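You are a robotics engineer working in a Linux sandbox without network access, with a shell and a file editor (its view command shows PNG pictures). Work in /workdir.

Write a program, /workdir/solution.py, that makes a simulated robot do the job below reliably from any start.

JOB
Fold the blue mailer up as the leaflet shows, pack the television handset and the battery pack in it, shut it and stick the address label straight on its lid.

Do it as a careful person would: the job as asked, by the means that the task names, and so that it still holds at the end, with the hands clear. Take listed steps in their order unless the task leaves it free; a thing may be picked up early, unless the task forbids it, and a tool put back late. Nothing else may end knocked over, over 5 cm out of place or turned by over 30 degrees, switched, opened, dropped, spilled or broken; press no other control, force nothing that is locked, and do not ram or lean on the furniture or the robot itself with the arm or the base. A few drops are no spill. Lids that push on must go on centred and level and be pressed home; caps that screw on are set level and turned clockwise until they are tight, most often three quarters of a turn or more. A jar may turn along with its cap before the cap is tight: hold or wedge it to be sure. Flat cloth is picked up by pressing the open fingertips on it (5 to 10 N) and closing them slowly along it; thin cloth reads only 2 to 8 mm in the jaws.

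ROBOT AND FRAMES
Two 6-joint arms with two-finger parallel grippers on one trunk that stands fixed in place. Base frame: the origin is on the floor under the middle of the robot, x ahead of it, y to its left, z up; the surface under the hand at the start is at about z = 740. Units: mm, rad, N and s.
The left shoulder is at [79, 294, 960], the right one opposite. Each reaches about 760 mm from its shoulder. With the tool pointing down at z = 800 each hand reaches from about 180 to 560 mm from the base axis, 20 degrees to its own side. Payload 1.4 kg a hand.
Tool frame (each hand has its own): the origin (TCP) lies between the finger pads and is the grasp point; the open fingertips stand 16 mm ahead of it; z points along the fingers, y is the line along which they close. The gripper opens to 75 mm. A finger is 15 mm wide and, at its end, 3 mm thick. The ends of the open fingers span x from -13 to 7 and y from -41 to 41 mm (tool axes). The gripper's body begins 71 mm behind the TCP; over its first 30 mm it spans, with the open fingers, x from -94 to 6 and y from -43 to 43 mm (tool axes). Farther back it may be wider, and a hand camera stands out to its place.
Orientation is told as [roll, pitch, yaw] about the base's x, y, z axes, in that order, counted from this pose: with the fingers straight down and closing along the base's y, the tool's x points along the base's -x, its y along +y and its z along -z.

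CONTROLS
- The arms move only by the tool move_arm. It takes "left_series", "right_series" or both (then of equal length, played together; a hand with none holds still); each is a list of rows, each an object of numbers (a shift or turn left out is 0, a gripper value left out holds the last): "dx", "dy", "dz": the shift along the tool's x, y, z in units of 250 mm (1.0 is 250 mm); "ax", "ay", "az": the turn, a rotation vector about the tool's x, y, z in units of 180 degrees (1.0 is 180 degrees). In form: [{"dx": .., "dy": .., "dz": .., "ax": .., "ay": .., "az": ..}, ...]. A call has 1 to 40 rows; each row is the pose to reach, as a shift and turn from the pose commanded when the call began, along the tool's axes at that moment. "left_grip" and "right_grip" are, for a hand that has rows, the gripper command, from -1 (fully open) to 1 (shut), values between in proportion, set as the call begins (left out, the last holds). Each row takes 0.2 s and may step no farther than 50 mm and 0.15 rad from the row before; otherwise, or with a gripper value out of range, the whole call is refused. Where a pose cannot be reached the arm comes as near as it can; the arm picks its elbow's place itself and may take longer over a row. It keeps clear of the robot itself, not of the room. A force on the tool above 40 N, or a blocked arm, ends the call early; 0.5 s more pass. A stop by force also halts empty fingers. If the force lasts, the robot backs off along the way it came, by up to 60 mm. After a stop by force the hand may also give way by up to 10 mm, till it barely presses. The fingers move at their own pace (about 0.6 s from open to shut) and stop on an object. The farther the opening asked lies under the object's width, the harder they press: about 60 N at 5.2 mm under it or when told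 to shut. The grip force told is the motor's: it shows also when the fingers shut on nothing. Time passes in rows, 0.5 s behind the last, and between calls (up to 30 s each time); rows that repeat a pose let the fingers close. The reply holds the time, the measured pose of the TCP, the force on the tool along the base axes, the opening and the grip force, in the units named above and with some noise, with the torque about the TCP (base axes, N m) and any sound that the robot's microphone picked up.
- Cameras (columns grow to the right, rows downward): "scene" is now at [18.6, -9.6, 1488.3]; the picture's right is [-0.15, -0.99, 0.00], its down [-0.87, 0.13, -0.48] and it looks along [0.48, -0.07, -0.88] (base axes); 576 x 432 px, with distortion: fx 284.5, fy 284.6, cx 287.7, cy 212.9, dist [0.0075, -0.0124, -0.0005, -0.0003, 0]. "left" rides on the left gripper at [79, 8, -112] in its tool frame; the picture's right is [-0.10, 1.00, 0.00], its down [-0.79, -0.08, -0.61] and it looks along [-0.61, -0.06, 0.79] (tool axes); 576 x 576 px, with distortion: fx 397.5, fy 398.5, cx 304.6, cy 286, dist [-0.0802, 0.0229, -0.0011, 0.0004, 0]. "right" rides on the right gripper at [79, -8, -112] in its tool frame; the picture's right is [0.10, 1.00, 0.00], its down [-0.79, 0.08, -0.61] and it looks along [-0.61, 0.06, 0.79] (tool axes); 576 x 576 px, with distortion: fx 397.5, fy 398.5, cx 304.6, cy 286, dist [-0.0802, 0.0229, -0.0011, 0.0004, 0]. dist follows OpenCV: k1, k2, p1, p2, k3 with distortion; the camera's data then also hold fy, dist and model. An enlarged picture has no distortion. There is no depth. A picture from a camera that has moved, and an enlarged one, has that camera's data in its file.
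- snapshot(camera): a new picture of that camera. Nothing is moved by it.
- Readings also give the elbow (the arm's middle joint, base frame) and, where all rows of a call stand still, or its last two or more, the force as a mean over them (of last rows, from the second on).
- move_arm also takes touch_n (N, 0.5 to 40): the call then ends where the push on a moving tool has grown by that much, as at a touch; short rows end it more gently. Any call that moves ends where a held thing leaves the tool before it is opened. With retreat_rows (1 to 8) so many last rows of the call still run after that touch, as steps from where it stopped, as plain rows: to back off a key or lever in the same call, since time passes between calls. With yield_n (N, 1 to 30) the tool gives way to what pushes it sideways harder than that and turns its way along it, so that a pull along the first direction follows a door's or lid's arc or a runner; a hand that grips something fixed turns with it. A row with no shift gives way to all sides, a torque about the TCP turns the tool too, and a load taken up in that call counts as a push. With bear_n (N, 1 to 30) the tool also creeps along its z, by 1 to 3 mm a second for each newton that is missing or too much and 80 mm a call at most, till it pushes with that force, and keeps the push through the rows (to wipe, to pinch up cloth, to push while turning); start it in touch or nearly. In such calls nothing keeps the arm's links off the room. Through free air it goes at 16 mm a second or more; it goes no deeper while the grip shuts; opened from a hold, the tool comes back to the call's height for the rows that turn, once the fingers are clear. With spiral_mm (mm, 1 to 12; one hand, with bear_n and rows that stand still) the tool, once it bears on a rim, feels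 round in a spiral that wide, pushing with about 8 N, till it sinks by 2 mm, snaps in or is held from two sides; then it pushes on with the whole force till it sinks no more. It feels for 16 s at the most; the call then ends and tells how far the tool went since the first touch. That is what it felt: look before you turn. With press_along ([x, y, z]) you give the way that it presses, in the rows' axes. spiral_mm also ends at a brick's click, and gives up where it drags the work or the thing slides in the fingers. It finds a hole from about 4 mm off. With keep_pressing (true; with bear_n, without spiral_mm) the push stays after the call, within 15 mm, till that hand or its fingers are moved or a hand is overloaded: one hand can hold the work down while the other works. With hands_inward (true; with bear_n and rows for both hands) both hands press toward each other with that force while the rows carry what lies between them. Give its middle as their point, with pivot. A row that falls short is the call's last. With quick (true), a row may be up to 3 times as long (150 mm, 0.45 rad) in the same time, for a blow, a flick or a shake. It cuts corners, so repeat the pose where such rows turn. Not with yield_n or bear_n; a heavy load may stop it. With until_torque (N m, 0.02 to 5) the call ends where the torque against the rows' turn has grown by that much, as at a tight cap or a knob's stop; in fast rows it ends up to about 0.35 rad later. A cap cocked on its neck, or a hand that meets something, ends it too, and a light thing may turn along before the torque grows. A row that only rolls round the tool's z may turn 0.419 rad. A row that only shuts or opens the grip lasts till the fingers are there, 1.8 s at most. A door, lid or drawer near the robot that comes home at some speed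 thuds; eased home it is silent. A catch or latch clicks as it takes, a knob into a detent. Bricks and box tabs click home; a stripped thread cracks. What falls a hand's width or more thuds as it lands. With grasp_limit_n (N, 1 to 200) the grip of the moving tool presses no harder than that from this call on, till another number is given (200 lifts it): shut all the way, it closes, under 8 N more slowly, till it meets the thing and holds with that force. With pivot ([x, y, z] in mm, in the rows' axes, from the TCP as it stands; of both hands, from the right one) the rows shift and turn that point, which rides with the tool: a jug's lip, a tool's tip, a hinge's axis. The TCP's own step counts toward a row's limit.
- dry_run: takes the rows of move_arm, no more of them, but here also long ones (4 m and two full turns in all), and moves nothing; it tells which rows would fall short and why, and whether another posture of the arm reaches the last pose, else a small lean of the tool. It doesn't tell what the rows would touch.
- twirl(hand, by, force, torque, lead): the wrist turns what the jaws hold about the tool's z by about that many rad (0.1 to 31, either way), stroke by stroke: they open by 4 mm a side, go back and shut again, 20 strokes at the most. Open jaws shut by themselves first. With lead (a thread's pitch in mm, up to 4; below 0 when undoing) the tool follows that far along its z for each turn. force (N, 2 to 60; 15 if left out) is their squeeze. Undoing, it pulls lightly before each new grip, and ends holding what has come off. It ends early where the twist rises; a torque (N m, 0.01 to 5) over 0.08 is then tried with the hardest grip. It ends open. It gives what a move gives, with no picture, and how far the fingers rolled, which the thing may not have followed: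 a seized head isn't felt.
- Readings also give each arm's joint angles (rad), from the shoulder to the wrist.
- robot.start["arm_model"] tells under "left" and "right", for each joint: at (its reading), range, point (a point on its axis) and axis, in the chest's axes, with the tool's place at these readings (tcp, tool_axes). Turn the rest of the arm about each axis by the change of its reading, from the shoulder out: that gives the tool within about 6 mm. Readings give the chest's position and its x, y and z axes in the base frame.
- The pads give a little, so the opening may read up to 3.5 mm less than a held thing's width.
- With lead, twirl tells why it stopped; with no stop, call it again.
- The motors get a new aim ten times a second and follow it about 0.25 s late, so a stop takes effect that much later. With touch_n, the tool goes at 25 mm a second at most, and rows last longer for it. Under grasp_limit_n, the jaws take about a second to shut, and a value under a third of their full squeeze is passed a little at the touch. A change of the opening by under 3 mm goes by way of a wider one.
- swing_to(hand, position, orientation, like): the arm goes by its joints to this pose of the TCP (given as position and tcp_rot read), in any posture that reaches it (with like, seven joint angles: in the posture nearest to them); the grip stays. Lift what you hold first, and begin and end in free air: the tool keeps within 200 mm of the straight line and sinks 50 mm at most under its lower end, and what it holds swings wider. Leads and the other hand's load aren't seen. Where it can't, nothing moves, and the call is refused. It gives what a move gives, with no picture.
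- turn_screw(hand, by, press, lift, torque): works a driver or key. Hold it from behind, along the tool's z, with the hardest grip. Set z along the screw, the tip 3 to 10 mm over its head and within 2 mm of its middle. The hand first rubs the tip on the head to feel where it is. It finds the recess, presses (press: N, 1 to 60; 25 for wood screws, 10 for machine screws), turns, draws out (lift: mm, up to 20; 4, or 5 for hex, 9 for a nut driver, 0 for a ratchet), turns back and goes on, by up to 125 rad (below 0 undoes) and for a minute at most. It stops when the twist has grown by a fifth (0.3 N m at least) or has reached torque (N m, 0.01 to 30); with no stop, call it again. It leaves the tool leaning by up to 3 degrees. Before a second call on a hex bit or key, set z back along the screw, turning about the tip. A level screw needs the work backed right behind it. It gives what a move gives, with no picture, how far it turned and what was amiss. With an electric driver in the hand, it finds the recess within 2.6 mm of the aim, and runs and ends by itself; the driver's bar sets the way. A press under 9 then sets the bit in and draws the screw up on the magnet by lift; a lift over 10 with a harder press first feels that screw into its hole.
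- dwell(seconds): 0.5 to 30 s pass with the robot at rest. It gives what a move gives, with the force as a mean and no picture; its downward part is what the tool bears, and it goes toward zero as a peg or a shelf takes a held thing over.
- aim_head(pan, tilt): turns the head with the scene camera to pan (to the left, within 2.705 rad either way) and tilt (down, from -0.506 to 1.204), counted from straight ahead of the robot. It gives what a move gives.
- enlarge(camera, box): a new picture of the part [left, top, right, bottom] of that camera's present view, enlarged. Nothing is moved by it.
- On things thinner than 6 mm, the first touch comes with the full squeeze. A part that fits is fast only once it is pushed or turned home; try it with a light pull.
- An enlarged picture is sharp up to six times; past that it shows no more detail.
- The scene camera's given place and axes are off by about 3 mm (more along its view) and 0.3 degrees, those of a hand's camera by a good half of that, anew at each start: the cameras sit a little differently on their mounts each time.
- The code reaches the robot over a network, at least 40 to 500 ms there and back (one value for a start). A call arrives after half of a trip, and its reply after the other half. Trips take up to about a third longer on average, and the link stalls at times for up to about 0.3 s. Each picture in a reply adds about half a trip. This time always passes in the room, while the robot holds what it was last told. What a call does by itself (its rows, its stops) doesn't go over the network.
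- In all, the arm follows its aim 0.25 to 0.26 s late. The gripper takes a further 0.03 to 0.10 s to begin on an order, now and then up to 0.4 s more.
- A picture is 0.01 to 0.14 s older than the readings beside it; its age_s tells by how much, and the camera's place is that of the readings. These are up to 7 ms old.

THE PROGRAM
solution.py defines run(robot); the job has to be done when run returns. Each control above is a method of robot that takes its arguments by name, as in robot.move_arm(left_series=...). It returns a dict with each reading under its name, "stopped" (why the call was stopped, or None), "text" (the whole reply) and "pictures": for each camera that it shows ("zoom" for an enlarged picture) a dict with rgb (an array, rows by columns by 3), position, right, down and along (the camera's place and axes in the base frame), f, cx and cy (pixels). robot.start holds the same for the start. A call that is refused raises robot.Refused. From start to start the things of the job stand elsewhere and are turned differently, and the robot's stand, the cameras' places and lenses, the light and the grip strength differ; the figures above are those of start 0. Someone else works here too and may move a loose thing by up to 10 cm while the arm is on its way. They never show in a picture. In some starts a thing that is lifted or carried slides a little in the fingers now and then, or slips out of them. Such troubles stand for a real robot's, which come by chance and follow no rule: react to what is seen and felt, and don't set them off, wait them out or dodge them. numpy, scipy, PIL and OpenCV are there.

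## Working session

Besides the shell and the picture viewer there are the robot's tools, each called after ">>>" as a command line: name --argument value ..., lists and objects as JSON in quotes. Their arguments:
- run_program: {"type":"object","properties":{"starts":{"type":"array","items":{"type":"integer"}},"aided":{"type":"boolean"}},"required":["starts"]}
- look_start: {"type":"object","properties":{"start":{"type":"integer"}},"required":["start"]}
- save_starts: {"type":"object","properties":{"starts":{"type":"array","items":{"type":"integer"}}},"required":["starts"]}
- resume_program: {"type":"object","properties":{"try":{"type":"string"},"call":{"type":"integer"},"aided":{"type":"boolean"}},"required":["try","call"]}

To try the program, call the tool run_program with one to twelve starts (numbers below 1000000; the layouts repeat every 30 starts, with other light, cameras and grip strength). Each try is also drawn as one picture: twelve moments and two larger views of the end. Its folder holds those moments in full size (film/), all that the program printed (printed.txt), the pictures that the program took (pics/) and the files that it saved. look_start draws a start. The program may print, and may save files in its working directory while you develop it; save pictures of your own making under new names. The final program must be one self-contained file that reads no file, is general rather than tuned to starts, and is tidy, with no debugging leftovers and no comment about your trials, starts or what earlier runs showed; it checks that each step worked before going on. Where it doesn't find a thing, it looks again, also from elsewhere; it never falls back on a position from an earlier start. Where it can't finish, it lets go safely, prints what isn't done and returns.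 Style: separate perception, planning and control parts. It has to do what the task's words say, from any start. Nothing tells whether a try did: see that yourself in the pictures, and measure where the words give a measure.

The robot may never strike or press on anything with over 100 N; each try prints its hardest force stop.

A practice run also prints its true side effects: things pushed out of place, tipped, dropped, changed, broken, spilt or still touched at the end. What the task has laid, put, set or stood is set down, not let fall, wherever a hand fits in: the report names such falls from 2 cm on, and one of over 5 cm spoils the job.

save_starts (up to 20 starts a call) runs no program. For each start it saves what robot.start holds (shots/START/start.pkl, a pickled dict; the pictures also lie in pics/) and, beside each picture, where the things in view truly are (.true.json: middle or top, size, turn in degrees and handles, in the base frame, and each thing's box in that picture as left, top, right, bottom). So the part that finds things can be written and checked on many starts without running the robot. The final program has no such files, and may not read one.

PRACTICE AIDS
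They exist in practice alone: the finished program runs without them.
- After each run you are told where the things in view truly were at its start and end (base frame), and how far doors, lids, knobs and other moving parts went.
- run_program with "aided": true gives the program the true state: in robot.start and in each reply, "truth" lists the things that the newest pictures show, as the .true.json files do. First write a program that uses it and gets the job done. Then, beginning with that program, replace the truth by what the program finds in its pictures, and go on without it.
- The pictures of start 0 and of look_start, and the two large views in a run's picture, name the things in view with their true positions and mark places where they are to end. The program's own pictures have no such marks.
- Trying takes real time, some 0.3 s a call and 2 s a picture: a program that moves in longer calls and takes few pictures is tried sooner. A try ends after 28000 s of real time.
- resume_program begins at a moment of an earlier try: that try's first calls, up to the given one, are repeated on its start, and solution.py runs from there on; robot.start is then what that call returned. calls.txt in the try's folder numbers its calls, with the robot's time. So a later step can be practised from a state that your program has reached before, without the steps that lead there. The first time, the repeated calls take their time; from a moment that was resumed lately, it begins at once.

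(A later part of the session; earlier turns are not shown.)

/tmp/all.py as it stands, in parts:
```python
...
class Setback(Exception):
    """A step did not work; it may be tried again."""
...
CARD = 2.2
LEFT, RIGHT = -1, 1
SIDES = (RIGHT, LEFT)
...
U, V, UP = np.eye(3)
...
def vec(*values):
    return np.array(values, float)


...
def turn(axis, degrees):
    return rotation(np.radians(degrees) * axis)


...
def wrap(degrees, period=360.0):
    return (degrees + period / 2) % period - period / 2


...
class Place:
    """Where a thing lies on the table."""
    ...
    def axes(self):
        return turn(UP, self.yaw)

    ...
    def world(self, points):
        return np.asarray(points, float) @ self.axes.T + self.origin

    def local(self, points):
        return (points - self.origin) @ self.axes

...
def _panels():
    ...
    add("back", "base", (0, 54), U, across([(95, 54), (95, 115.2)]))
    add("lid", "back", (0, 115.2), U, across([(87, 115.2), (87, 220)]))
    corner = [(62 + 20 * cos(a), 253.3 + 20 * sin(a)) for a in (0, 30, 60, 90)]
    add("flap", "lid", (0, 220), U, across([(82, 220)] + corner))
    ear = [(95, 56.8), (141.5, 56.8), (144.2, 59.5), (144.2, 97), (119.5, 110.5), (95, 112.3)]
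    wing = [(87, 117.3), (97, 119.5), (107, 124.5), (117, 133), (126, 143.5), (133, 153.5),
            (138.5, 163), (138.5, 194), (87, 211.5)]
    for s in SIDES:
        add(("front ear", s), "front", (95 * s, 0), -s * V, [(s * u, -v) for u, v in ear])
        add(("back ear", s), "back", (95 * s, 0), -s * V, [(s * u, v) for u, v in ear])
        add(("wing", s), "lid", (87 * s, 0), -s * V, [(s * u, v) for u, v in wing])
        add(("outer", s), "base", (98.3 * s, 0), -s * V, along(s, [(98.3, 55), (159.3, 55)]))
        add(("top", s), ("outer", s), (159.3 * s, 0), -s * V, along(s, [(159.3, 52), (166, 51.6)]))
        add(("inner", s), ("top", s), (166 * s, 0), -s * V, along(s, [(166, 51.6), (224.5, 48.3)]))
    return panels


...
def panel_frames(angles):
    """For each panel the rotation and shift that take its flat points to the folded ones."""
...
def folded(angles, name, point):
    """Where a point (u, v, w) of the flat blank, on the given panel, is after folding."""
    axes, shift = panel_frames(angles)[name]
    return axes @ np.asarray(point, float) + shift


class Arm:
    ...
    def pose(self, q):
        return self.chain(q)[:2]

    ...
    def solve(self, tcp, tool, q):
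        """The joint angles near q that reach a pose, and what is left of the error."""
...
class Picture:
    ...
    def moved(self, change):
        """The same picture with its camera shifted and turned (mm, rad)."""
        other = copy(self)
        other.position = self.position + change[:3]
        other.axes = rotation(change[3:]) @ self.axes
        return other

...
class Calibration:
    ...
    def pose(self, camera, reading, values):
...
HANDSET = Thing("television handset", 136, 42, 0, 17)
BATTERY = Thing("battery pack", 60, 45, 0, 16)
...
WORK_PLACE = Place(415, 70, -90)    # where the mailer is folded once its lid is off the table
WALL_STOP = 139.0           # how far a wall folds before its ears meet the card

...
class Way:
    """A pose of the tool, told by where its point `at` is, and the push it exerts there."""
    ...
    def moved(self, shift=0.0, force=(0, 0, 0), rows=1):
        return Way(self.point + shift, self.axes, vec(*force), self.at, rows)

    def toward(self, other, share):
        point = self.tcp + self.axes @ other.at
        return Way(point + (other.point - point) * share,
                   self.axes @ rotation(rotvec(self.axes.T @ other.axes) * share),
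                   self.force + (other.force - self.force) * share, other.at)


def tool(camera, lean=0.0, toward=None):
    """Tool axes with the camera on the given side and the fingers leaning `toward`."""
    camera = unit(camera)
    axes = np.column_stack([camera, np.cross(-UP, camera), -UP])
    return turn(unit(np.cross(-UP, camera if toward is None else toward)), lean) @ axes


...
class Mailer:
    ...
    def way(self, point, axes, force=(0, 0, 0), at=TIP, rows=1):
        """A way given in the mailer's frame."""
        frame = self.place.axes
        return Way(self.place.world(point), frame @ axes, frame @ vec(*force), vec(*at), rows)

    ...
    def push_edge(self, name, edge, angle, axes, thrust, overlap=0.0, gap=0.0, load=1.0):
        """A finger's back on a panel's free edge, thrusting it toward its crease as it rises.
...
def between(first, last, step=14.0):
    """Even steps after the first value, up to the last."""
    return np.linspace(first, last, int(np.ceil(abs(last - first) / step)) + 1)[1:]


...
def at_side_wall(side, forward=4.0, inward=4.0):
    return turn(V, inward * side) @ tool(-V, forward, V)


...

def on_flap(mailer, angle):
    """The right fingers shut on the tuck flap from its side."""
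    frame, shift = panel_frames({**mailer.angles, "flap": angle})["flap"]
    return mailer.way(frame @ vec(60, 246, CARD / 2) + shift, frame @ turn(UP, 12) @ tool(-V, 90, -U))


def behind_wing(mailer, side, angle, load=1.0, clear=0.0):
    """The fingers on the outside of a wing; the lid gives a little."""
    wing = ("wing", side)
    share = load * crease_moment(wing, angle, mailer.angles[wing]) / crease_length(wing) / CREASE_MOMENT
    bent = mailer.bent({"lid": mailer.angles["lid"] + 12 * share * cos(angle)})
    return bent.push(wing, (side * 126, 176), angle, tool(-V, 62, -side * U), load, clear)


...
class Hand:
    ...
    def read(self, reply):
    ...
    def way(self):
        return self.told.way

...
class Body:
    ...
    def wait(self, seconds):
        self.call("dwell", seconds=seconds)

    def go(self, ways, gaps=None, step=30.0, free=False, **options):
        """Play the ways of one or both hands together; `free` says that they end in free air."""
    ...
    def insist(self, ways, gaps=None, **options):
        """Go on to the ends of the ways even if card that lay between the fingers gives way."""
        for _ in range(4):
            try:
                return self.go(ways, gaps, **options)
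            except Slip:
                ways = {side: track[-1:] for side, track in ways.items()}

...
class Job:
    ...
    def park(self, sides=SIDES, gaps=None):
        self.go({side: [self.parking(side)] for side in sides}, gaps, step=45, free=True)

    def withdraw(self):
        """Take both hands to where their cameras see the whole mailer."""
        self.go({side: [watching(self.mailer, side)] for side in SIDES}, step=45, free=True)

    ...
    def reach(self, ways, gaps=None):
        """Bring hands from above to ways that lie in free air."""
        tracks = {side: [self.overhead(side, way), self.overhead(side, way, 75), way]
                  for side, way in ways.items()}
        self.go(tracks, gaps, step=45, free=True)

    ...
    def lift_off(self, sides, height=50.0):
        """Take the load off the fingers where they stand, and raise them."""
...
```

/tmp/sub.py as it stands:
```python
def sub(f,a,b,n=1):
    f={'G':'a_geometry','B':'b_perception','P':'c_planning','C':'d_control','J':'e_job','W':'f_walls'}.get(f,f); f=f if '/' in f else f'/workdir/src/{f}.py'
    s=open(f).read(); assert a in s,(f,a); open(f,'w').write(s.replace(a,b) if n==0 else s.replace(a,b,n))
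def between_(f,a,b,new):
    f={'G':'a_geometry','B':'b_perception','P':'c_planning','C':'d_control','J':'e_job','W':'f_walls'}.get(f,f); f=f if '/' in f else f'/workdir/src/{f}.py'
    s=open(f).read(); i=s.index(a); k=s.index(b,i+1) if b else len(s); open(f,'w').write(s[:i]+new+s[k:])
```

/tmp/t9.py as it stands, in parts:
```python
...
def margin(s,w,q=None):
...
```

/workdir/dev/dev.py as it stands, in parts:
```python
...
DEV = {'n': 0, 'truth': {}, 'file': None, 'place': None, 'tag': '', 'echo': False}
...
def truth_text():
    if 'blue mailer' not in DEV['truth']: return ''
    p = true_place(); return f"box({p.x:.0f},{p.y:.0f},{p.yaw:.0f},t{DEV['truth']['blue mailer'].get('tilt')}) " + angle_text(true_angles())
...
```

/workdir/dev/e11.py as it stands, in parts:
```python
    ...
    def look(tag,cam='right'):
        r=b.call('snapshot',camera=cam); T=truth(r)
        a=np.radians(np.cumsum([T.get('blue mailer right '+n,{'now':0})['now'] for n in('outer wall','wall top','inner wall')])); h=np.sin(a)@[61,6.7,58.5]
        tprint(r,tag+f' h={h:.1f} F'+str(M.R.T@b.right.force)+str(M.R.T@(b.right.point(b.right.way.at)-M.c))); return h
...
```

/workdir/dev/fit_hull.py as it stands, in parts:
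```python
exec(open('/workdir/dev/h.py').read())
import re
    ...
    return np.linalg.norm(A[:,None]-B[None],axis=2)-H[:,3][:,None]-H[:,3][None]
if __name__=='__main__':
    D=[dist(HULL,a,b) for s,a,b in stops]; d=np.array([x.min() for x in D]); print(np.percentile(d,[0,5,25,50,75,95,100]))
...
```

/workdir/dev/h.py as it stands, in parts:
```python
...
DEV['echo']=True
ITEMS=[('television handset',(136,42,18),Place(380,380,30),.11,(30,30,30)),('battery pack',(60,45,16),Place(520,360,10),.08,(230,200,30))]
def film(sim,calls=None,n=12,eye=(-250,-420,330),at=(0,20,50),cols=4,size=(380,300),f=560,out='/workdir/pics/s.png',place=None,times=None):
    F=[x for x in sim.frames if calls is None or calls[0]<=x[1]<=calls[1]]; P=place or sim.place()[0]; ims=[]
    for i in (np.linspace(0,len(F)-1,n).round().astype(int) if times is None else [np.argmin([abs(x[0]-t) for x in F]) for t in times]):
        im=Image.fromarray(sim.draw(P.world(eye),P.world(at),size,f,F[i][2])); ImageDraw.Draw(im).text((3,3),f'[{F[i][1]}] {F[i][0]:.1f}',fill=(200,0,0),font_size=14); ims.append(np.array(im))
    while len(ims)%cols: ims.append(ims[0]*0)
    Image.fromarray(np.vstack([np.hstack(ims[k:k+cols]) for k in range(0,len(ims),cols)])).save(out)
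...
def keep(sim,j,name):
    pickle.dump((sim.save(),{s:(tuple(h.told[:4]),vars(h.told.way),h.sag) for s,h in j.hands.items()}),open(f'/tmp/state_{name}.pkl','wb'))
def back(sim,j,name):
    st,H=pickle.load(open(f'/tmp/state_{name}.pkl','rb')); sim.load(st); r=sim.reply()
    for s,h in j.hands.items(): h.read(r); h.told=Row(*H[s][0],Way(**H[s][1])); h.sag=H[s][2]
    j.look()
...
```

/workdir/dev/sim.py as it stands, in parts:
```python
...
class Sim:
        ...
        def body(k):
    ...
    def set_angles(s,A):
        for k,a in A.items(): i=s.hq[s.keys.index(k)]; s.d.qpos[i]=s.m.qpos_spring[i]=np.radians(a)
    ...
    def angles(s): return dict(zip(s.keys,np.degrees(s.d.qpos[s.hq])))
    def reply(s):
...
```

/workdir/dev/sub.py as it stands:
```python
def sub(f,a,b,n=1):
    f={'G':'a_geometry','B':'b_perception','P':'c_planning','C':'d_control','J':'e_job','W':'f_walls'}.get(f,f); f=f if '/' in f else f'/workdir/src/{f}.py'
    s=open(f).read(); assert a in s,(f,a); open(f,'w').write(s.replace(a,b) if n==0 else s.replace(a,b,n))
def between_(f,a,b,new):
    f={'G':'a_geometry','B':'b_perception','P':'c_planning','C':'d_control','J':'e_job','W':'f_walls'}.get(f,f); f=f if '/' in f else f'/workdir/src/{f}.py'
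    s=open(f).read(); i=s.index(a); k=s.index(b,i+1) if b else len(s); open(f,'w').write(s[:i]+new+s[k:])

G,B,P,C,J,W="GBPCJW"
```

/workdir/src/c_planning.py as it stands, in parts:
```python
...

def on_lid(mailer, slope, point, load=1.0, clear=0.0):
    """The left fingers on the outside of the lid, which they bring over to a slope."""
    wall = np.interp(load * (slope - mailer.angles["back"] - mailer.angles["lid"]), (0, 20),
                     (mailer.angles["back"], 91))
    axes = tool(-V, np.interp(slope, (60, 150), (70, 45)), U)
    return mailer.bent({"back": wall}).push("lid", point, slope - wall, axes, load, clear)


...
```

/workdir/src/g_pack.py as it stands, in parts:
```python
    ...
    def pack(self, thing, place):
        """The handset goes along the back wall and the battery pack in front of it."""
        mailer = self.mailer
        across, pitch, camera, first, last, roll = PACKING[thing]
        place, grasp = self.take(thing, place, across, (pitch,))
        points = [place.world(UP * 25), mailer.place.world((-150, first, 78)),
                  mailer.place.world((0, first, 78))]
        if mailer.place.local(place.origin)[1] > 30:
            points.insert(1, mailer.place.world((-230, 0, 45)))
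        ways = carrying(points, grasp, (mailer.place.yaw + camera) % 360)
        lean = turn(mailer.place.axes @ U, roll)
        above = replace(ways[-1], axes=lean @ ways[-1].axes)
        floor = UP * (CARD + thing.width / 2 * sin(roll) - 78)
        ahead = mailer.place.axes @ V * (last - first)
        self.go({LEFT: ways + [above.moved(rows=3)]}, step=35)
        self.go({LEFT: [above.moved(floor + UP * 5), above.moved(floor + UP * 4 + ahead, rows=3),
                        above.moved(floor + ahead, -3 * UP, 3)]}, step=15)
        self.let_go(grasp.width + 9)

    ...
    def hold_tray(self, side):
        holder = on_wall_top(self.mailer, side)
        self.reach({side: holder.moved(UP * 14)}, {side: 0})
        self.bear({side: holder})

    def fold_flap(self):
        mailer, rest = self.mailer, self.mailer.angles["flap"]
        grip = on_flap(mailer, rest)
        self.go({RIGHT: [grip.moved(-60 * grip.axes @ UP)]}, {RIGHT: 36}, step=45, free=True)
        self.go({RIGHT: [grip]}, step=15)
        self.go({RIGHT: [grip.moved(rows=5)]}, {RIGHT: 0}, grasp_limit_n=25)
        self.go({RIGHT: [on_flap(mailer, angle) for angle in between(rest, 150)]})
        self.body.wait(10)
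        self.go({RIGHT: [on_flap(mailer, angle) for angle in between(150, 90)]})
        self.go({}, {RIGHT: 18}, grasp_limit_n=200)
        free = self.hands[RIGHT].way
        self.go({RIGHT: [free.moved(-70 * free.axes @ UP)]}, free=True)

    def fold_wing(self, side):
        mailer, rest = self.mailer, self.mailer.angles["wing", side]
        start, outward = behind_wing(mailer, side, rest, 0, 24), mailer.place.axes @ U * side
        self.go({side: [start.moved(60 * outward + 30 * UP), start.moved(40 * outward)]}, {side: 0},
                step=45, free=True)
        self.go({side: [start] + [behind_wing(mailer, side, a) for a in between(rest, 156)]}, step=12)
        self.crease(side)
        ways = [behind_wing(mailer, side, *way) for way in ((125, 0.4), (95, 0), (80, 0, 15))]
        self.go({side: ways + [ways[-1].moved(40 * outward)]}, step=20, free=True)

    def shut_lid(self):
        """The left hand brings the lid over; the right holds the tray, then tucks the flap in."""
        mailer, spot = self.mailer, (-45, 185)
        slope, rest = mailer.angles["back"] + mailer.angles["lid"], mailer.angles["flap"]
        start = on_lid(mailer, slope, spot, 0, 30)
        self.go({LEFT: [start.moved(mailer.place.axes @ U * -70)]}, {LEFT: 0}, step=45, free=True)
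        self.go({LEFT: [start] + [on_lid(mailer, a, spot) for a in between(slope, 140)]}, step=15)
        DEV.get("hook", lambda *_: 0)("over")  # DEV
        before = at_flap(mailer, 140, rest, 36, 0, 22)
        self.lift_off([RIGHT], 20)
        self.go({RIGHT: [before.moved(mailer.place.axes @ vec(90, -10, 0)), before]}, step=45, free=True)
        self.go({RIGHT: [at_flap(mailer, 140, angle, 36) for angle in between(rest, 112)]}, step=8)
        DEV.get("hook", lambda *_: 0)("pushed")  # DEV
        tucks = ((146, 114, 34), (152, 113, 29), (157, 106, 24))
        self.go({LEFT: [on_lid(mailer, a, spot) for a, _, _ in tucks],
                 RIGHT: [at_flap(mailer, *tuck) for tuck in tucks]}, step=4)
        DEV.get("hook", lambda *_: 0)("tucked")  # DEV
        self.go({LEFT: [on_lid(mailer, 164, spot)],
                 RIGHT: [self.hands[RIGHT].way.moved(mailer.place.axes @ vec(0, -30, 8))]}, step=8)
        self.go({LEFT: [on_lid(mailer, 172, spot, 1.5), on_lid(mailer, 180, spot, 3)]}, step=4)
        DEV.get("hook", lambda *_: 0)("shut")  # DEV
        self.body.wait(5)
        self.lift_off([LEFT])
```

```bash
cd /workdir && cat > /tmp/e1.py <<'E'
exec(open('/workdir/dev/sub.py').read())
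K='/workdir/src/g_pack.py'
sub(P,'''WALL_STOP =''','''LID_PLACES = {RIGHT: Place(400, 70, -122), LEFT: Place(380, 20, -78)}   # where each hand reaches the lid
WALL_STOP =''')
between_(P,'def on_flap','def behind_wing','''def on_side_wall(mailer, side, height=40.0):
    """The fingers on both faces of a locked side wall, clear of the lid."""
    return mailer.way((95 * side, -8, height), at_side_wall(side, 22, 0))


def on_flap(mailer, angle, load=1.0):
    """The right fingers shut on the tuck flap from its side; the lid goes back as it folds."""
    rest = mailer.angles["lid"]
    lid = rest + load * np.interp(angle, (30, FLAP_FOLD), (0, 1)) * (27 - mailer.angles["back"] - rest)
    frame, shift = panel_frames({**mailer.angles, "lid": lid, "flap": angle})["flap"]
    return mailer.way(frame @ vec(54, 238, CARD / 2) + shift, frame @ turn(UP, 32) @ tool(-V, 90, -U))


''')
sub(P,'''WALL_STOP =''','''FLAP_FOLD = 116.0           # how far the tuck flap is creased
WALL_STOP =''')
between_(K,'    def fold_flap','    def fold_wing','''    def grip_tray(self, side, goal):
        """Take the tray by a side wall, slide it to a place and keep hold of it."""
        mailer, place = self.mailer, self.mailer.place
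        self.reach({side: on_side_wall(mailer, side, 80)}, {side: 44})
        self.go({side: [on_side_wall(mailer, side)]}, step=15)
        self.go({side: [on_side_wall(mailer, side).moved(rows=5)]}, {side: 0}, grasp_limit_n=40)
        if not 4 < self.hands[side].gap < 12:
            raise Setback("the fingers missed the tray's wall")
        start = vec(place.x, place.y, place.yaw)
        change = vec(goal.x - place.x, goal.y - place.y, wrap(goal.yaw - place.yaw))
        self.go({side: [on_side_wall(Mailer(Place(*start + change * share), {}), side).moved(force=-2 * UP)
                        for share in (0, 0.25, 0.5, 0.75, 1)]}, step=20)
        mailer.place = goal
        DEV["place"] = goal  # DEV

    def release_tray(self, side):
        self.go({side: [self.hands[side].way.moved(rows=3)]}, {side: 26}, grasp_limit_n=200)
        self.lift_off([side], 55)

    def fold_flap(self):
        mailer, rest = self.mailer, self.mailer.angles["flap"]
        grip = on_flap(mailer, rest, 0)
        self.go({RIGHT: [grip.moved(-70 * grip.axes @ UP)]}, {RIGHT: 36}, step=45, free=True)
        self.go({RIGHT: [grip]}, step=15)
        self.go({RIGHT: [grip.moved(rows=5)]}, {RIGHT: 0}, grasp_limit_n=25)
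        self.go({RIGHT: [on_flap(mailer, angle) for angle in between(rest, FLAP_FOLD)]})
        self.body.wait(10)
        self.go({RIGHT: [on_flap(mailer, 90, 0.7), on_flap(mailer, 66, 0)]})
        self.go({}, {RIGHT: 18}, grasp_limit_n=200)
        free = self.hands[RIGHT].way
        self.go({RIGHT: [free.moved(-70 * free.axes @ UP)]}, free=True)

''')
sub(K,'''spot = self.mailer, (-45, 185)''','''spot = self.mailer, (-45, 168)''')
E
python3 /tmp/e1.py; cat > /tmp/t8.py <<'E'
exec(open('/workdir/dev/h.py').read())
DEV['quiet']+=('lift_off','withdraw','hold','aided'); DEV['plan']=0
A={'back':84,'front':84,'lid':-39,('wing',RIGHT):24}
for s in SIDES: A['back ear',s]=A['front ear',s]=89; A['outer',s]=90; A['top',s]=90; A['inner',s]=90
PL=Place(415,70,-86)
items=[('television handset',(136,42,18),Place(370,390,20),.11,(30,30,30)),('battery pack',(60,45,16),Place(500,360,100),.08,(230,200,30))]
sim=Sim(PL,items); j=Job(sim); j.park(gaps={1:0,-1:0}); sim.set_angles(A)
for s in SIDES:
    for k in('outer','top','inner'): i=sim.keys.index((k,s)); sim.hl[i]*=30
j.body.wait(1); j.look(); j.withdraw(); sim.rec=True
def it(): print([(t['name'][:3],j.mailer.place.local(vec(*t['centre'])).round(),round(t['yaw']-j.mailer.place.yaw),t['tilt']) for t in sim.reply()['truth'][-2:]])
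import sys
if __name__=='__main__':
  for th in (HANDSET,BATTERY): j.pack(th,j.locate(th)); j.look(); it()
  j.withdraw(); j.look(); keep(sim,j,'packed'); n0=sim.n
  j.grip_tray(LEFT,LID_PLACES[RIGHT]); j.fold_flap(); j.look(); j.fold_wing(RIGHT); j.release_tray(LEFT); j.withdraw(); j.look()
  j.grip_tray(RIGHT,LID_PLACES[LEFT]); j.fold_wing(LEFT); j.release_tray(RIGHT); j.withdraw(); j.look(); keep(sim,j,'lid'); print(truth_text()); n1=sim.n
  j.hold_tray(RIGHT); j.shut_lid(); j.look(); print(truth_text()); film(sim,(n0,sim.n),24,cols=6,size=(300,250),f=400,eye=(330,-330,300),at=(0,30,80))
E
python3 /tmp/t8.py 2>&1 | cut -c1-230
```

```text
[1] park<<module> t=2 |r[ 250 -331  245] P[ 0.   0.2 -0. ] g-0 |l[250 330 245] P[0.  0.  0.2] g-0 box(415,70,-86,t0)
[2] <module> t=3 F=84 B=80 L=-41 Rfe=89 Rbe=89 Rw=24 Ro=90 Rt=90 Ri=90 Lfe=89 Lbe=89 Lo=90 Lt=90 Li=90
[3] aided_look<<module>
[4] withdraw<<module> t=6 |r[228 -41 127] P[1.  0.2 0.7] g-0 |l[-230  -41  128] P[-0.3  0.1  0.4] g-0
[5] aided_locate<<module>
[6] take<pack t=8 |l[-312  -51  116] P[-0.  -0.1 -0.7] g75
[8] take<pack t=10 |l[-326  -25   40] P[0.  0.2 1.1] g75
[10] take<pack t=11 |l[-327  -23    4] P[ 0.1 -0.1 -0.5] g75
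[11] take<pack t=13 |l[-327  -23    4] P[ 0.1 -0.1 -0.5] g42    L.f+0>television:20 L.f-0>television:20
[12] pack<<module> t=18 |l[ 2  6 81] P[-0.3  0.2 -0.1] g42    L.f+0>television:10 L.f-0>television:10
[13] pack<<module> t=21 |l[ 1 24  9] P[ 0.   0.2 -2.9] g42    L.f+0>television:39 L.f-0>television:20
[14] let_go<pack t=23 |l[ 1 24  7] P[ 0.  -0.   0.7] g51    L.f+0>television:15 L.f-0>television:15
[15] let_go<pack t=24 |l[ 4 15 99] P[-0.4  0.3 -1.8] g51
[16] aided_look<<module>
[('tel', array([-1., 24., 11.]), 0, 0), ('bat', array([-287.,   96.,    8.]), 181, 0)]
[17] aided_locate<<module>
[18] take<pack t=28 |r[228 -40 128] P[ 0.5 -0.1  0.1] g-0 |l[-288   66  119] P[ 0.2  0.  -0.9] g75
[20] take<pack t=29 |l[-289   94   39] P[0.1 0.  1.5] g75
[22] take<pack t=31 |l[-289   96    7] P[ 0.   0.  -0.8] g75
[23] take<pack t=33 |l[-288   96    7] P[-0.  -0.  -0.7] g60    L.f+0>battery:21 L.f-0>battery:41
[24] pack<<module> t=37 |l[  5 -30  84] P[-0.3  0.3  0.2] g60    L.f+0>battery:10 L.f-0>battery:10
[25] pack<<module> t=40 |l[  0 -21   9] P[ 0.2  0.2 -3.9] g60 box(414,70,-86,t0)   L.f+0>battery:10 L.f-0>battery:10
[26] let_go<pack t=42 |l[  2 -19   8] P[ 0.   0.  -0.5] g69    L.f+0>battery:29 L.f-0>battery:29
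[27] let_go<pack t=43 |l[  5 -36  97] P[-0.   0.2 -2.6] g69
[28] aided_look<<module>
[('tel', array([-1., 24., 11.]), 0, 0), ('bat', array([  0., -22.,  10.]), 180, 0)]
[29] withdraw<<module> t=46 |r[228 -40 131] P[1.  0.1 0.4] g-0 |l[-231  -40  131] P[ 0.4 -0.1 -0.4] g69
[30] aided_look<<module>
[32] grip_tray<<module> t=50 |l[-92  -8  42] P[-0.1  0.5 -1.8] g44
[33] grip_tray<<module> t=52 |l[-94  -6  42] P[ 0.2  0.  -1.4] g8 box(416,69,-86,t0)   L.f+0>outerL:16 L.f+1>outerL:15 L.f-0>innerL:20 L.f-1>innerL:20
[34] grip_tray<<module> t=55 |l[-87  34  42] P[ 0.9  0.6 -3.7] g8 box(400,75,-122,t0)   L.f+0>outerL:22 L.f+1>outerL:23 L.f-0>innerL:20 L.f-1>innerL:21
[35] fold_flap<<module> t=57 |r[114 191 162] P[-0.5 -0.3 -0.1] g36 |l[-97  -9  41] P[ 0.1  0.8 -3.5] g8 box(400,73,-122,t0)   L.f+0>outerL:17 L.f+1>outerL:17 L.f-0>innerL:19 L.f-1>innerL:19
[36] fold_flap<<module> t=59 |r[ 53 159 138] P[0.4 0.2 0.3] g36 box(400,72,-122,t0)   L.f+0>outerL:15 L.f+1>outerL:16 L.f-0>innerL:19 L.f-1>innerL:19
[37] fold_flap<<module> t=61 |r[ 53 160 137] P[0.8 0.1 0.3] g2 box(401,72,-122,t0) L=-42   L.f+0>outerL:15 L.f+1>outerL:14 L.f-0>innerL:19 L.f-1>innerL:19 R.f+0>flap:4 R.f+1>flap:3 R.f+2>flap:3 R.f-0>flap:3 R.f-1>flap:3 R.f-2>flap
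[38] fold_flap<<module> t=65 |r[ 52 142 124] P[-0.8  1.1 -0.8] g2 |l[-98  -8  41] P[ 0.2  0.5 -2.9] g8 box(402,72,-122,t0) B=79 L=-49 T=113   L.f+0>outerL:14 L.f+1>outerL:14 L.f-0>innerL:14 L.f-1>innerL:14 R.f+0>flap:6 R.f+1>flap:
[39] fold_flap<<module> t=75 box(403,72,-122,t0)   L.f+0>outerL:15 L.f+1>outerL:15 L.f-0>innerL:19 L.f-1>innerL:19 R.f+0>flap:7 R.f+1>flap:5 R.f+2>flap:5 R.f-0>flap:5 R.f-1>flap:6 R.f-2>flap:6
[40] fold_flap<<module> t=78 |r[ 53 142 146] P[-0.9  0.5 -1.1] g2 |l[-97  -6  40] P[-0.   0.2 -2.5] g8 box(403,71,-122,t0) B=80 L=-39 T=64   L.f+0>outerL:14 L.f+1>outerL:14 L.f-0>innerL:14 L.f-1>innerL:14 R.f+0>flap:6 R.f+1>flap:5
[41] fold_flap<<module> t=79 |r[ 54 142 146] P[-1.3  0.6 -1.2] g18 box(402,71,-122,t0) L=-41 T=65   L.f+0>outerL:15 L.f+1>outerL:16 L.f-0>innerL:15 L.f-1>innerL:14 R.f+0>flap:4 R.f+1>flap:5 R.f+2>flap:5 R.f-0>flap:5 R.f-1>flap:4 R
[42] fold_flap<<module> t=80 |r[114 134 183] P[-1.8  0.4 -1.5] g18    L.f+0>outerL:16 L.f+1>outerL:16 L.f-0>innerL:20 L.f-1>innerL:20
[43] aided_look<<module>
[44] fold_wing<<module> t=84 |r[174 121  89] P[1.2 0.3 0.6] g-0 |l[-95  -9  40] P[ 0.1  0.5 -2.6] g8 box(401,72,-122,t0)   L.f+0>outerL:19 L.f+1>outerL:16 L.f-0>innerL:20 L.f-1>innerL:21
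[45] fold_wing<<module> t=88 |r[ 54 110  99] P[-0.2 -0.3 -0.3] g-0 box(401,73,-122,t0) B=91 L=-35 T=66 Rw=25   L.f+0>outerL:19 L.f+1>outerL:16 L.f-0>innerL:20 L.f-1>innerL:20 R.f+0>wingR:2 R.f+1>wingR:1 R.f+2>wingR:2 R.f+3>wingR:1
[46] crease<fold_wing t=95 |l[-95 -11  39] P[ 0.   0.8 -2.8] g8 box(399,73,-122,t0)   L.f+0>outerL:18 L.f+1>outerL:17 L.f-0>innerL:20 L.f-1>innerL:20 R.f+3>wingR:1
[47] crease<fold_wing t=101 Rw=24   L.f+0>outerL:16 L.f+1>outerL:17 L.f-0>innerL:15 L.f-1>innerL:15 R.f+3>wingR:1
[48] fold_wing<<module> t=104 |r[152  95 126] P[-1.4 -0.4 -0.6] g-0 B=81 L=-41 T=65   L.f+0>outerL:19 L.f+1>outerL:17 L.f-0>innerL:20 L.f-1>innerL:20 R.f+0>wingR:1 R.f+1>wingR:1 R.f+2>wingR:1 R.f+3>wingR:1
[49] release_tray<<module> t=105 |l[-95 -10  39] P[ 0.   0.6 -0.5] g26 B=80   L.f+0>outerL:19 L.f+1>outerL:23 L.f-0>innerL:21 L.f-1>innerL:20
Traceback (most recent call last):
  File "/tmp/t8.py", line 16, in <module>
    j.grip_tray(LEFT,LID_PLACES[RIGHT]); j.fold_flap(); j.look(); j.fold_wing(RIGHT); j.release_tray(LEFT); j.withdraw(); j.look()
                                                                                                            ~~~~~~~~~~^^
  File "/tmp/all.py", line 1257, in withdraw
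    self.go({side: [watching(self.mailer, side)] for side in SIDES}, step=45, free=True)
    ~~~~~~~^^^^^^^^^^^^^^^^^^^^^^^^^^^^^^^^^^^^^^^^^^^^^^^^^^^^^^^^^^^^^^^^^^^^^^^^^^^^^
  File "/tmp/all.py", line 1129, in go
    rows = self._rows(self._interpolated(ways, step))
  File "/tmp/all.py", line 1196, in _rows
    plans = {side: self.hands[side].plan(track) for side, track in ways.items()}
                   ~~~~~~~~~~~~~~~~~~~~~^^^^^^^
  File "/tmp/all.py", line 1088, in plan
    raise Setback(f"the {self.name} hand does not reach {way.point.round()}")
Setback: the left hand does not reach [479. 255. 861.]
```

```bash
cd /workdir && cat > /tmp/t10.py <<'E'
__name__='x'
exec(open('/tmp/t9.py').read())
import itertools
def worst(s,ways):
    A_=arms[s]; q=A_.home; H=Way(*A_.pose(q),at=np.zeros(3))
    for t in(.3,.6): w=H.toward(ways[0],t); q=A_.solve(w.tcp,w.axes,q)[0]
    o=(99,)
    for i,w in enumerate(ways):
        r=margin(s,w,q); q=r[1]
        if r[0]<o[0]: o=(round(r[0]),f'j{r[2]}@{i}')
        if r[0]<0: break
    return o
def wing(m,side,a,psi,flip,end):
    lid=np.interp(a,(0,110),(45,end))-84
    frame,shift=panel_frames({**A,'lid':lid,('wing',side):a})['wing',side]
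    return m.way(frame@vec(side*109,176,1)+shift,frame@turn(UP,side*(90-psi))@tool(V*flip,90,-U*side))
res=[]
for x,y,yaw,psi,flip,end in itertools.product((330,370,410),(-40,20,80),(-70,-90,-110,-130),(45,60,75,90),(1,-1),(45,70,95)):
    m=Mailer(Place(x,y,yaw),A); g=wing(m,1,0,psi,flip,end)
    o=worst(1,[g.moved(-50*g.axes@UP)]+[wing(m,1,a,psi,flip,end) for a in range(0,151,30)])
    if o[0]>0: res.append((o,x,y,yaw,psi,flip,end))
res.sort(reverse=True); print(len(res)); [print(r) for r in res[:25]]
for psi in(60,75,90): print([r for r in res if r[4]==psi][:4])
E
time python3 /tmp/t10.py
```

```text
0
[]
[]
[]
real	1m26.827s
user	1m25.843s
sys	0m0.268s
```

```bash
cd /workdir && cat > /tmp/t10.py <<'E'
__name__='x'
exec(open('/tmp/t9.py').read())
import itertools,sys
def worst(s,ways):
    A_=arms[s]; q=A_.home; H=Way(*A_.pose(q),at=np.zeros(3))
    for t in(.3,.6): w=H.toward(ways[0],t); q=A_.solve(w.tcp,w.axes,q)[0]
    o=[]
    for i,w in enumerate(ways):
        q,e=A_.solve(w.tcp,w.axes,q); m=np.degrees(np.minimum(q-A_.low,A_.high-q)); o.append((round(m.min()-e),m.argmin()+1))
        if o[-1][0]<0: break
    return o
def wing(m,side,a,psi,flip,end):
    lid=np.interp(a,(40,130),(45,end))-84
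    frame,shift=panel_frames({**A,'lid':lid,('wing',side):a})['wing',side]
    return m.way(frame@vec(side*109,176,1)+shift,frame@turn(UP,side*(90-psi))@tool(V*flip,90,-U*side))
res=[]; flip=int(sys.argv[1])
for (x,y),yaw,psi,end in itertools.product(((340,-40),(340,30),(400,-40),(400,30)),(-35,-50,-65,-80),(55,70,85),(45,65,85)):
    m=Mailer(Place(x,y,yaw),A); g=wing(m,1,30,psi,flip,end)
    o=worst(1,[g.moved(-50*g.axes@UP)]+[wing(m,1,a,psi,flip,end) for a in (30,70,110,135,150)])
    if len(o)==6: res.append((min(o)[0],x,y,yaw,psi,flip,end,' '.join(f'{a}j{b}' for a,b in o)))
res.sort(reverse=True); print(len(res)); [print(r) for r in res[:12]]
E
(python3 /tmp/t10.py 1 > /tmp/o1 & python3 /tmp/t10.py -1 > /tmp/o2; wait); cat /tmp/o1 /tmp/o2
```

```text
0
29
(15, 340, -40, -65, 85, -1, 65, '15j4 22j5 53j3 45j3 24j5 15j5')
(10, 340, -40, -65, 85, -1, 45, '15j4 22j5 62j3 59j5 33j5 10j4')
(7, 400, -40, -80, 70, -1, 85, '7j4 23j4 65j3 47j5 23j5 11j4')
(6, 340, -40, -65, 85, -1, 85, '15j4 22j5 44j3 28j3 15j5 6j5')
(5, 400, 30, -65, 85, -1, 85, '15j4 23j5 65j3 48j4 16j5 5j5')
(1, 340, -40, -80, 70, -1, 85, '23j4 33j5 50j3 43j5 22j5 1j6')
(-1, 400, 30, -65, 85, -1, 65, '15j4 23j5 68j5 53j5 24j5 -1j4')
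(-4, 340, 30, -80, 55, -1, 85, '3j4 17j4 57j4 52j5 28j4 -4j4')
(-15, 340, -40, -80, 70, -1, 65, '23j4 33j5 60j3 53j5 30j4 -15j4')
(-16, 340, 30, -65, 85, -1, 65, '23j5 24j5 59j3 49j5 22j5 -16j4')
(-17, 340, 30, -65, 85, -1, 85, '23j5 24j5 50j3 41j3 10j5 -17j4')
(-22, 400, 30, -65, 85, -1, 45, '15j4 23j5 68j5 58j5 22j4 -22j4')
```

```bash
cd /workdir && cat > /tmp/e1.py <<'E'
exec(open('/workdir/dev/sub.py').read())
K='/workdir/src/g_pack.py'
between_(P,'def behind_wing','def on_lid','''def at_wing(mailer, side, angle):
    """The axes of a hand that folds a wing: it leans in farther as the wing goes over."""
    share = np.interp(angle, (30, 115), (0, 1))
    return (panel_frames(mailer.angles)["lid"][0] @ turn(UP, 12 * share * side)
            @ turn(V, (32 + 36 * share) * side) @ tool(-V))


def behind_wing(mailer, side, angle, gap):
    """The inner one of the open fingers behind a wing, pushing across the lid and not against it."""
    thrust = np.interp(angle, (18, 30, 45, 70), (6, 3.5, 2, 0.7))
    return mailer.push_edge(("wing", side), vec(138.5 * side, 175), angle, at_wing(mailer, side, angle),
                            thrust, 23, gap)


def round_wing(mailer, side):
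    """The fingers on both sides of the lid and its folded wing."""
    return mailer.way(folded(mailer.angles, "lid", (60 * side, 172, -2)), at_wing(mailer, side, 180))


''')
between_(K,'    def fold_wing','    def shut_lid','''    def fold_wing(self, side):
        """Push a wing over with one finger and press it flat on the lid between both."""
        mailer, rest, gap = self.mailer, self.mailer.angles["wing", side], 42
        outward = mailer.place.axes @ U * side
        ways = [behind_wing(mailer, side, angle, gap) for angle in (rest, *between(rest, 126, 10))]
        self.reach({side: ways[0].moved(25 * outward)}, {side: gap})
        DEV["chunk"] = DEV.get("wing chunk", 40)  # DEV
        self.go({side: [ways[0].moved(rows=2), ways[0].moved(force=ways[0].force, rows=4)]
                 + [replace(way, rows=2) for way in ways[1:]]})
        flat = round_wing(mailer, side)
        self.body.insist({side: [flat.moved(rows=4), flat.moved(rows=6)]}, {side: 0}, grasp_limit_n=9)
        self.go({side: [flat.moved(-20 * flat.axes @ UP, rows=4), flat.moved(-75 * flat.axes @ UP)]},
                {side: gap}, grasp_limit_n=200)

''')
E
python3 /tmp/e1.py; cat > /tmp/t12.py <<'E'
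__name__='x'
exec(open('/tmp/t8.py').read())
import itertools
DEV['quiet']+=('grip_tray','release'); sim.rec=True
side=int(sys.argv[1]); verbose=len(sys.argv)>2
back(sim,j,'packed'); j.grip_tray(-side,LID_PLACES[side]); j.look(); keep(sim,j,f'w{side}'); base=j.mailer
if verbose:
    DEV['wing chunk']=4; n0=sim.n; j.fold_wing(side); j.body.wait(1); film(sim,(n0+1,sim.n),18,cols=6,size=(300,250),f=520,eye=(side*60,330,330),at=(side*80,90,100))
else:
  old=log; log=lambda *a:0
  for e in [(0,0,0),(4,0,0),(-4,0,0),(0,5,0),(0,-5,0),(0,0,6),(0,0,-6),(4,0,6),(-4,0,-6),(4,0,-6),(-4,0,6)]:
    back(sim,j,f'w{side}'); m=j.mailer; p=m.place.world((e[0]*side,e[1],0)); m.place=Place(p[0],p[1],m.place.yaw); m.angles['lid']+=e[2]
    try: j.fold_wing(side)
    except Setback as x: print(x)
    j.body.wait(1); a=sim.angles(); print(e,*[round(a[k]) for k in(('wing',side),'lid','back')],end=' | ')
E
python3 /tmp/t12.py -1 v 2>&1 | cut -c1-220 | tail -18
```

```text
[3] aided_look<<module>
[4] withdraw<<module> t=6 |r[228 -41 127] P[1.  0.2 0.7] g-0 |l[-230  -41  128] P[-0.3  0.1  0.4] g-0
[7] grip_tray<<module> t=10 |r[94 -7 42] P[-0.1  0.1 -1. ] g44 box(414,70,-86,t0)
[8] grip_tray<<module> t=12 |r[95 -6 42] P[-0.2 -0.1 -0.7] g8 box(416,70,-87,t0)   R.f+0>innerR:19 R.f+1>innerR:20 R.f-0>outerR:16 R.f-1>outerR:16
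[9] grip_tray<<module> t=14 |r[144 -29  42] P[ 0.1 -0.3 -1.9] g8 box(383,20,-78,t0) Ro=89   R.f+0>innerR:20 R.f+1>innerR:21 R.f-0>outerR:21 R.f-1>outerR:22
[10] aided_look<<module>
[12] fold_wing<<module> t=18 |r[ 99 -10  42] P[-0.4 -0.  -2. ] g8 |l[-143  134   76] P[ 0.4 -0.8  1.2] g42 box(382,16,-79,t0) B=83 L=-40 Ro=90   L.f-1>wingL:2 R.f+0>innerR:14 R.f+1>innerR:15 R.f-0>outerR:16 R.f-1>outerR:
[13] fold_wing<<module> t=20 |r[103 -10  41] P[-1.  -0.1 -1.8] g8 |l[-134  125   86] P[ 1.3 -0.7  1.6] g42 box(384,12,-79,t1) B=89 L=-36 Rfe=90 Rbe=90 Ro=91 Lw=3   L.f-1>wingL:3 R.f+0>innerR:14 R.f+1>innerR:15 R.f-0>oute
[14] fold_wing<<module> t=21 |l[-135  115   95] P[ 1.5 -0.2  0.7] g42 box(383,11,-79,t0) B=91 L=-33 Lw=4   L.f-1>wingL:3 R.f+0>innerR:14 R.f+1>innerR:15 R.f-0>outerR:20 R.f-1>outerR:20
[15] fold_wing<<module> t=23 |r[105 -11  41] P[-1.2 -0.  -1.9] g8 |l[-130  110  101] P[ 2.6 -0.2  0.2] g42 box(383,9,-79,t0) L=-28 Rfe=91 Rbe=91 Lw=7   L.f-1>wingL:3 R.f+0>innerR:13 R.f+1>innerR:14 R.f-0>outerR:20 R.f-1>
[16] fold_wing<<module> t=24 |r[108 -11  41] P[-1.6 -0.1 -1.3] g8 |l[-115  105  107] P[ 4.2 -0.4  0.1] g42 box(385,6,-80,t1) L=-23 Lw=14   L.f-1>wingL:5 L.f-2>wingL:5 R.f+0>innerR:13 R.f+1>innerR:13 R.f-0>outerR:24 R.f-1
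[17] fold_wing<<module> t=26 |l[-104  107  105] P[ 3.9 -0.4 -0.2] g42 box(384,5,-80,t0) L=-21 Lw=12   L.f-2>wingL:5 R.f+0>innerR:10 R.f+1>innerR:9 R.f-0>outerR:22 R.f-1>outerR:22
[18] fold_wing<<module> t=27 |l[-87 115 111] P[ 1.1 -1.1 -1.3] g42 box(382,6,-78,t0) L=-25 Lw=3   L.f-2>wingL:4 R.f+0>innerR:6 R.f+1>innerR:6 R.f-0>outerR:21 R.f-1>outerR:21
[19] fold_wing<<module> t=29 |r[106 -14  41] P[-1.3  0.4 -2.4] g8 |l[-79 118 101] P[ 0.4 -0.8 -1. ] g42 box(379,7,-78,t0) L=-28 Rfe=90   L.f-2>wingL:4 R.f+0>innerR:13 R.f+1>innerR:13 R.f-0>outerR:15 R.f-1>outerR:15
[20] fold_wing<<module> t=30 box(378,8,-78,t0) L=-29 Rbe=90   L.f-2>wingL:3 R.f+0>innerR:14 R.f+1>innerR:14 R.f-0>outerR:15 R.f-1>outerR:15
[21] insist<fold_wing t=32 |r[102 -15  41] P[-0.7  0.7 -2.7] g8 |l[-59 116  99] P[-0.1 -0.6 -0.3] g-0 box(376,11,-78,t0) L=-34 Rfe=89 Rbe=89 Ro=90   L.f-2>wingL:3 L.f-3>wingL:3 R.f+0>innerR:19 R.f+1>innerR:19 R.f-0>outer
[22] fold_wing<<module> t=34 |r[100 -14  41] P[-0.3  0.6 -2.4] g8 |l[-130  108  129] P[ 1.4 -0.  -0.9] g42 box(377,14,-78,t0) B=80 L=-41   L.f-2>wingL:2 L.f-3>wingL:2 R.f+0>innerR:19 R.f+1>innerR:19 R.f-0>outerR:16 R.f-1
[23] <module> t=36    R.f+0>innerR:16 R.f+1>innerR:15 R.f-0>outerR:21 R.f-1>outerR:22
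```

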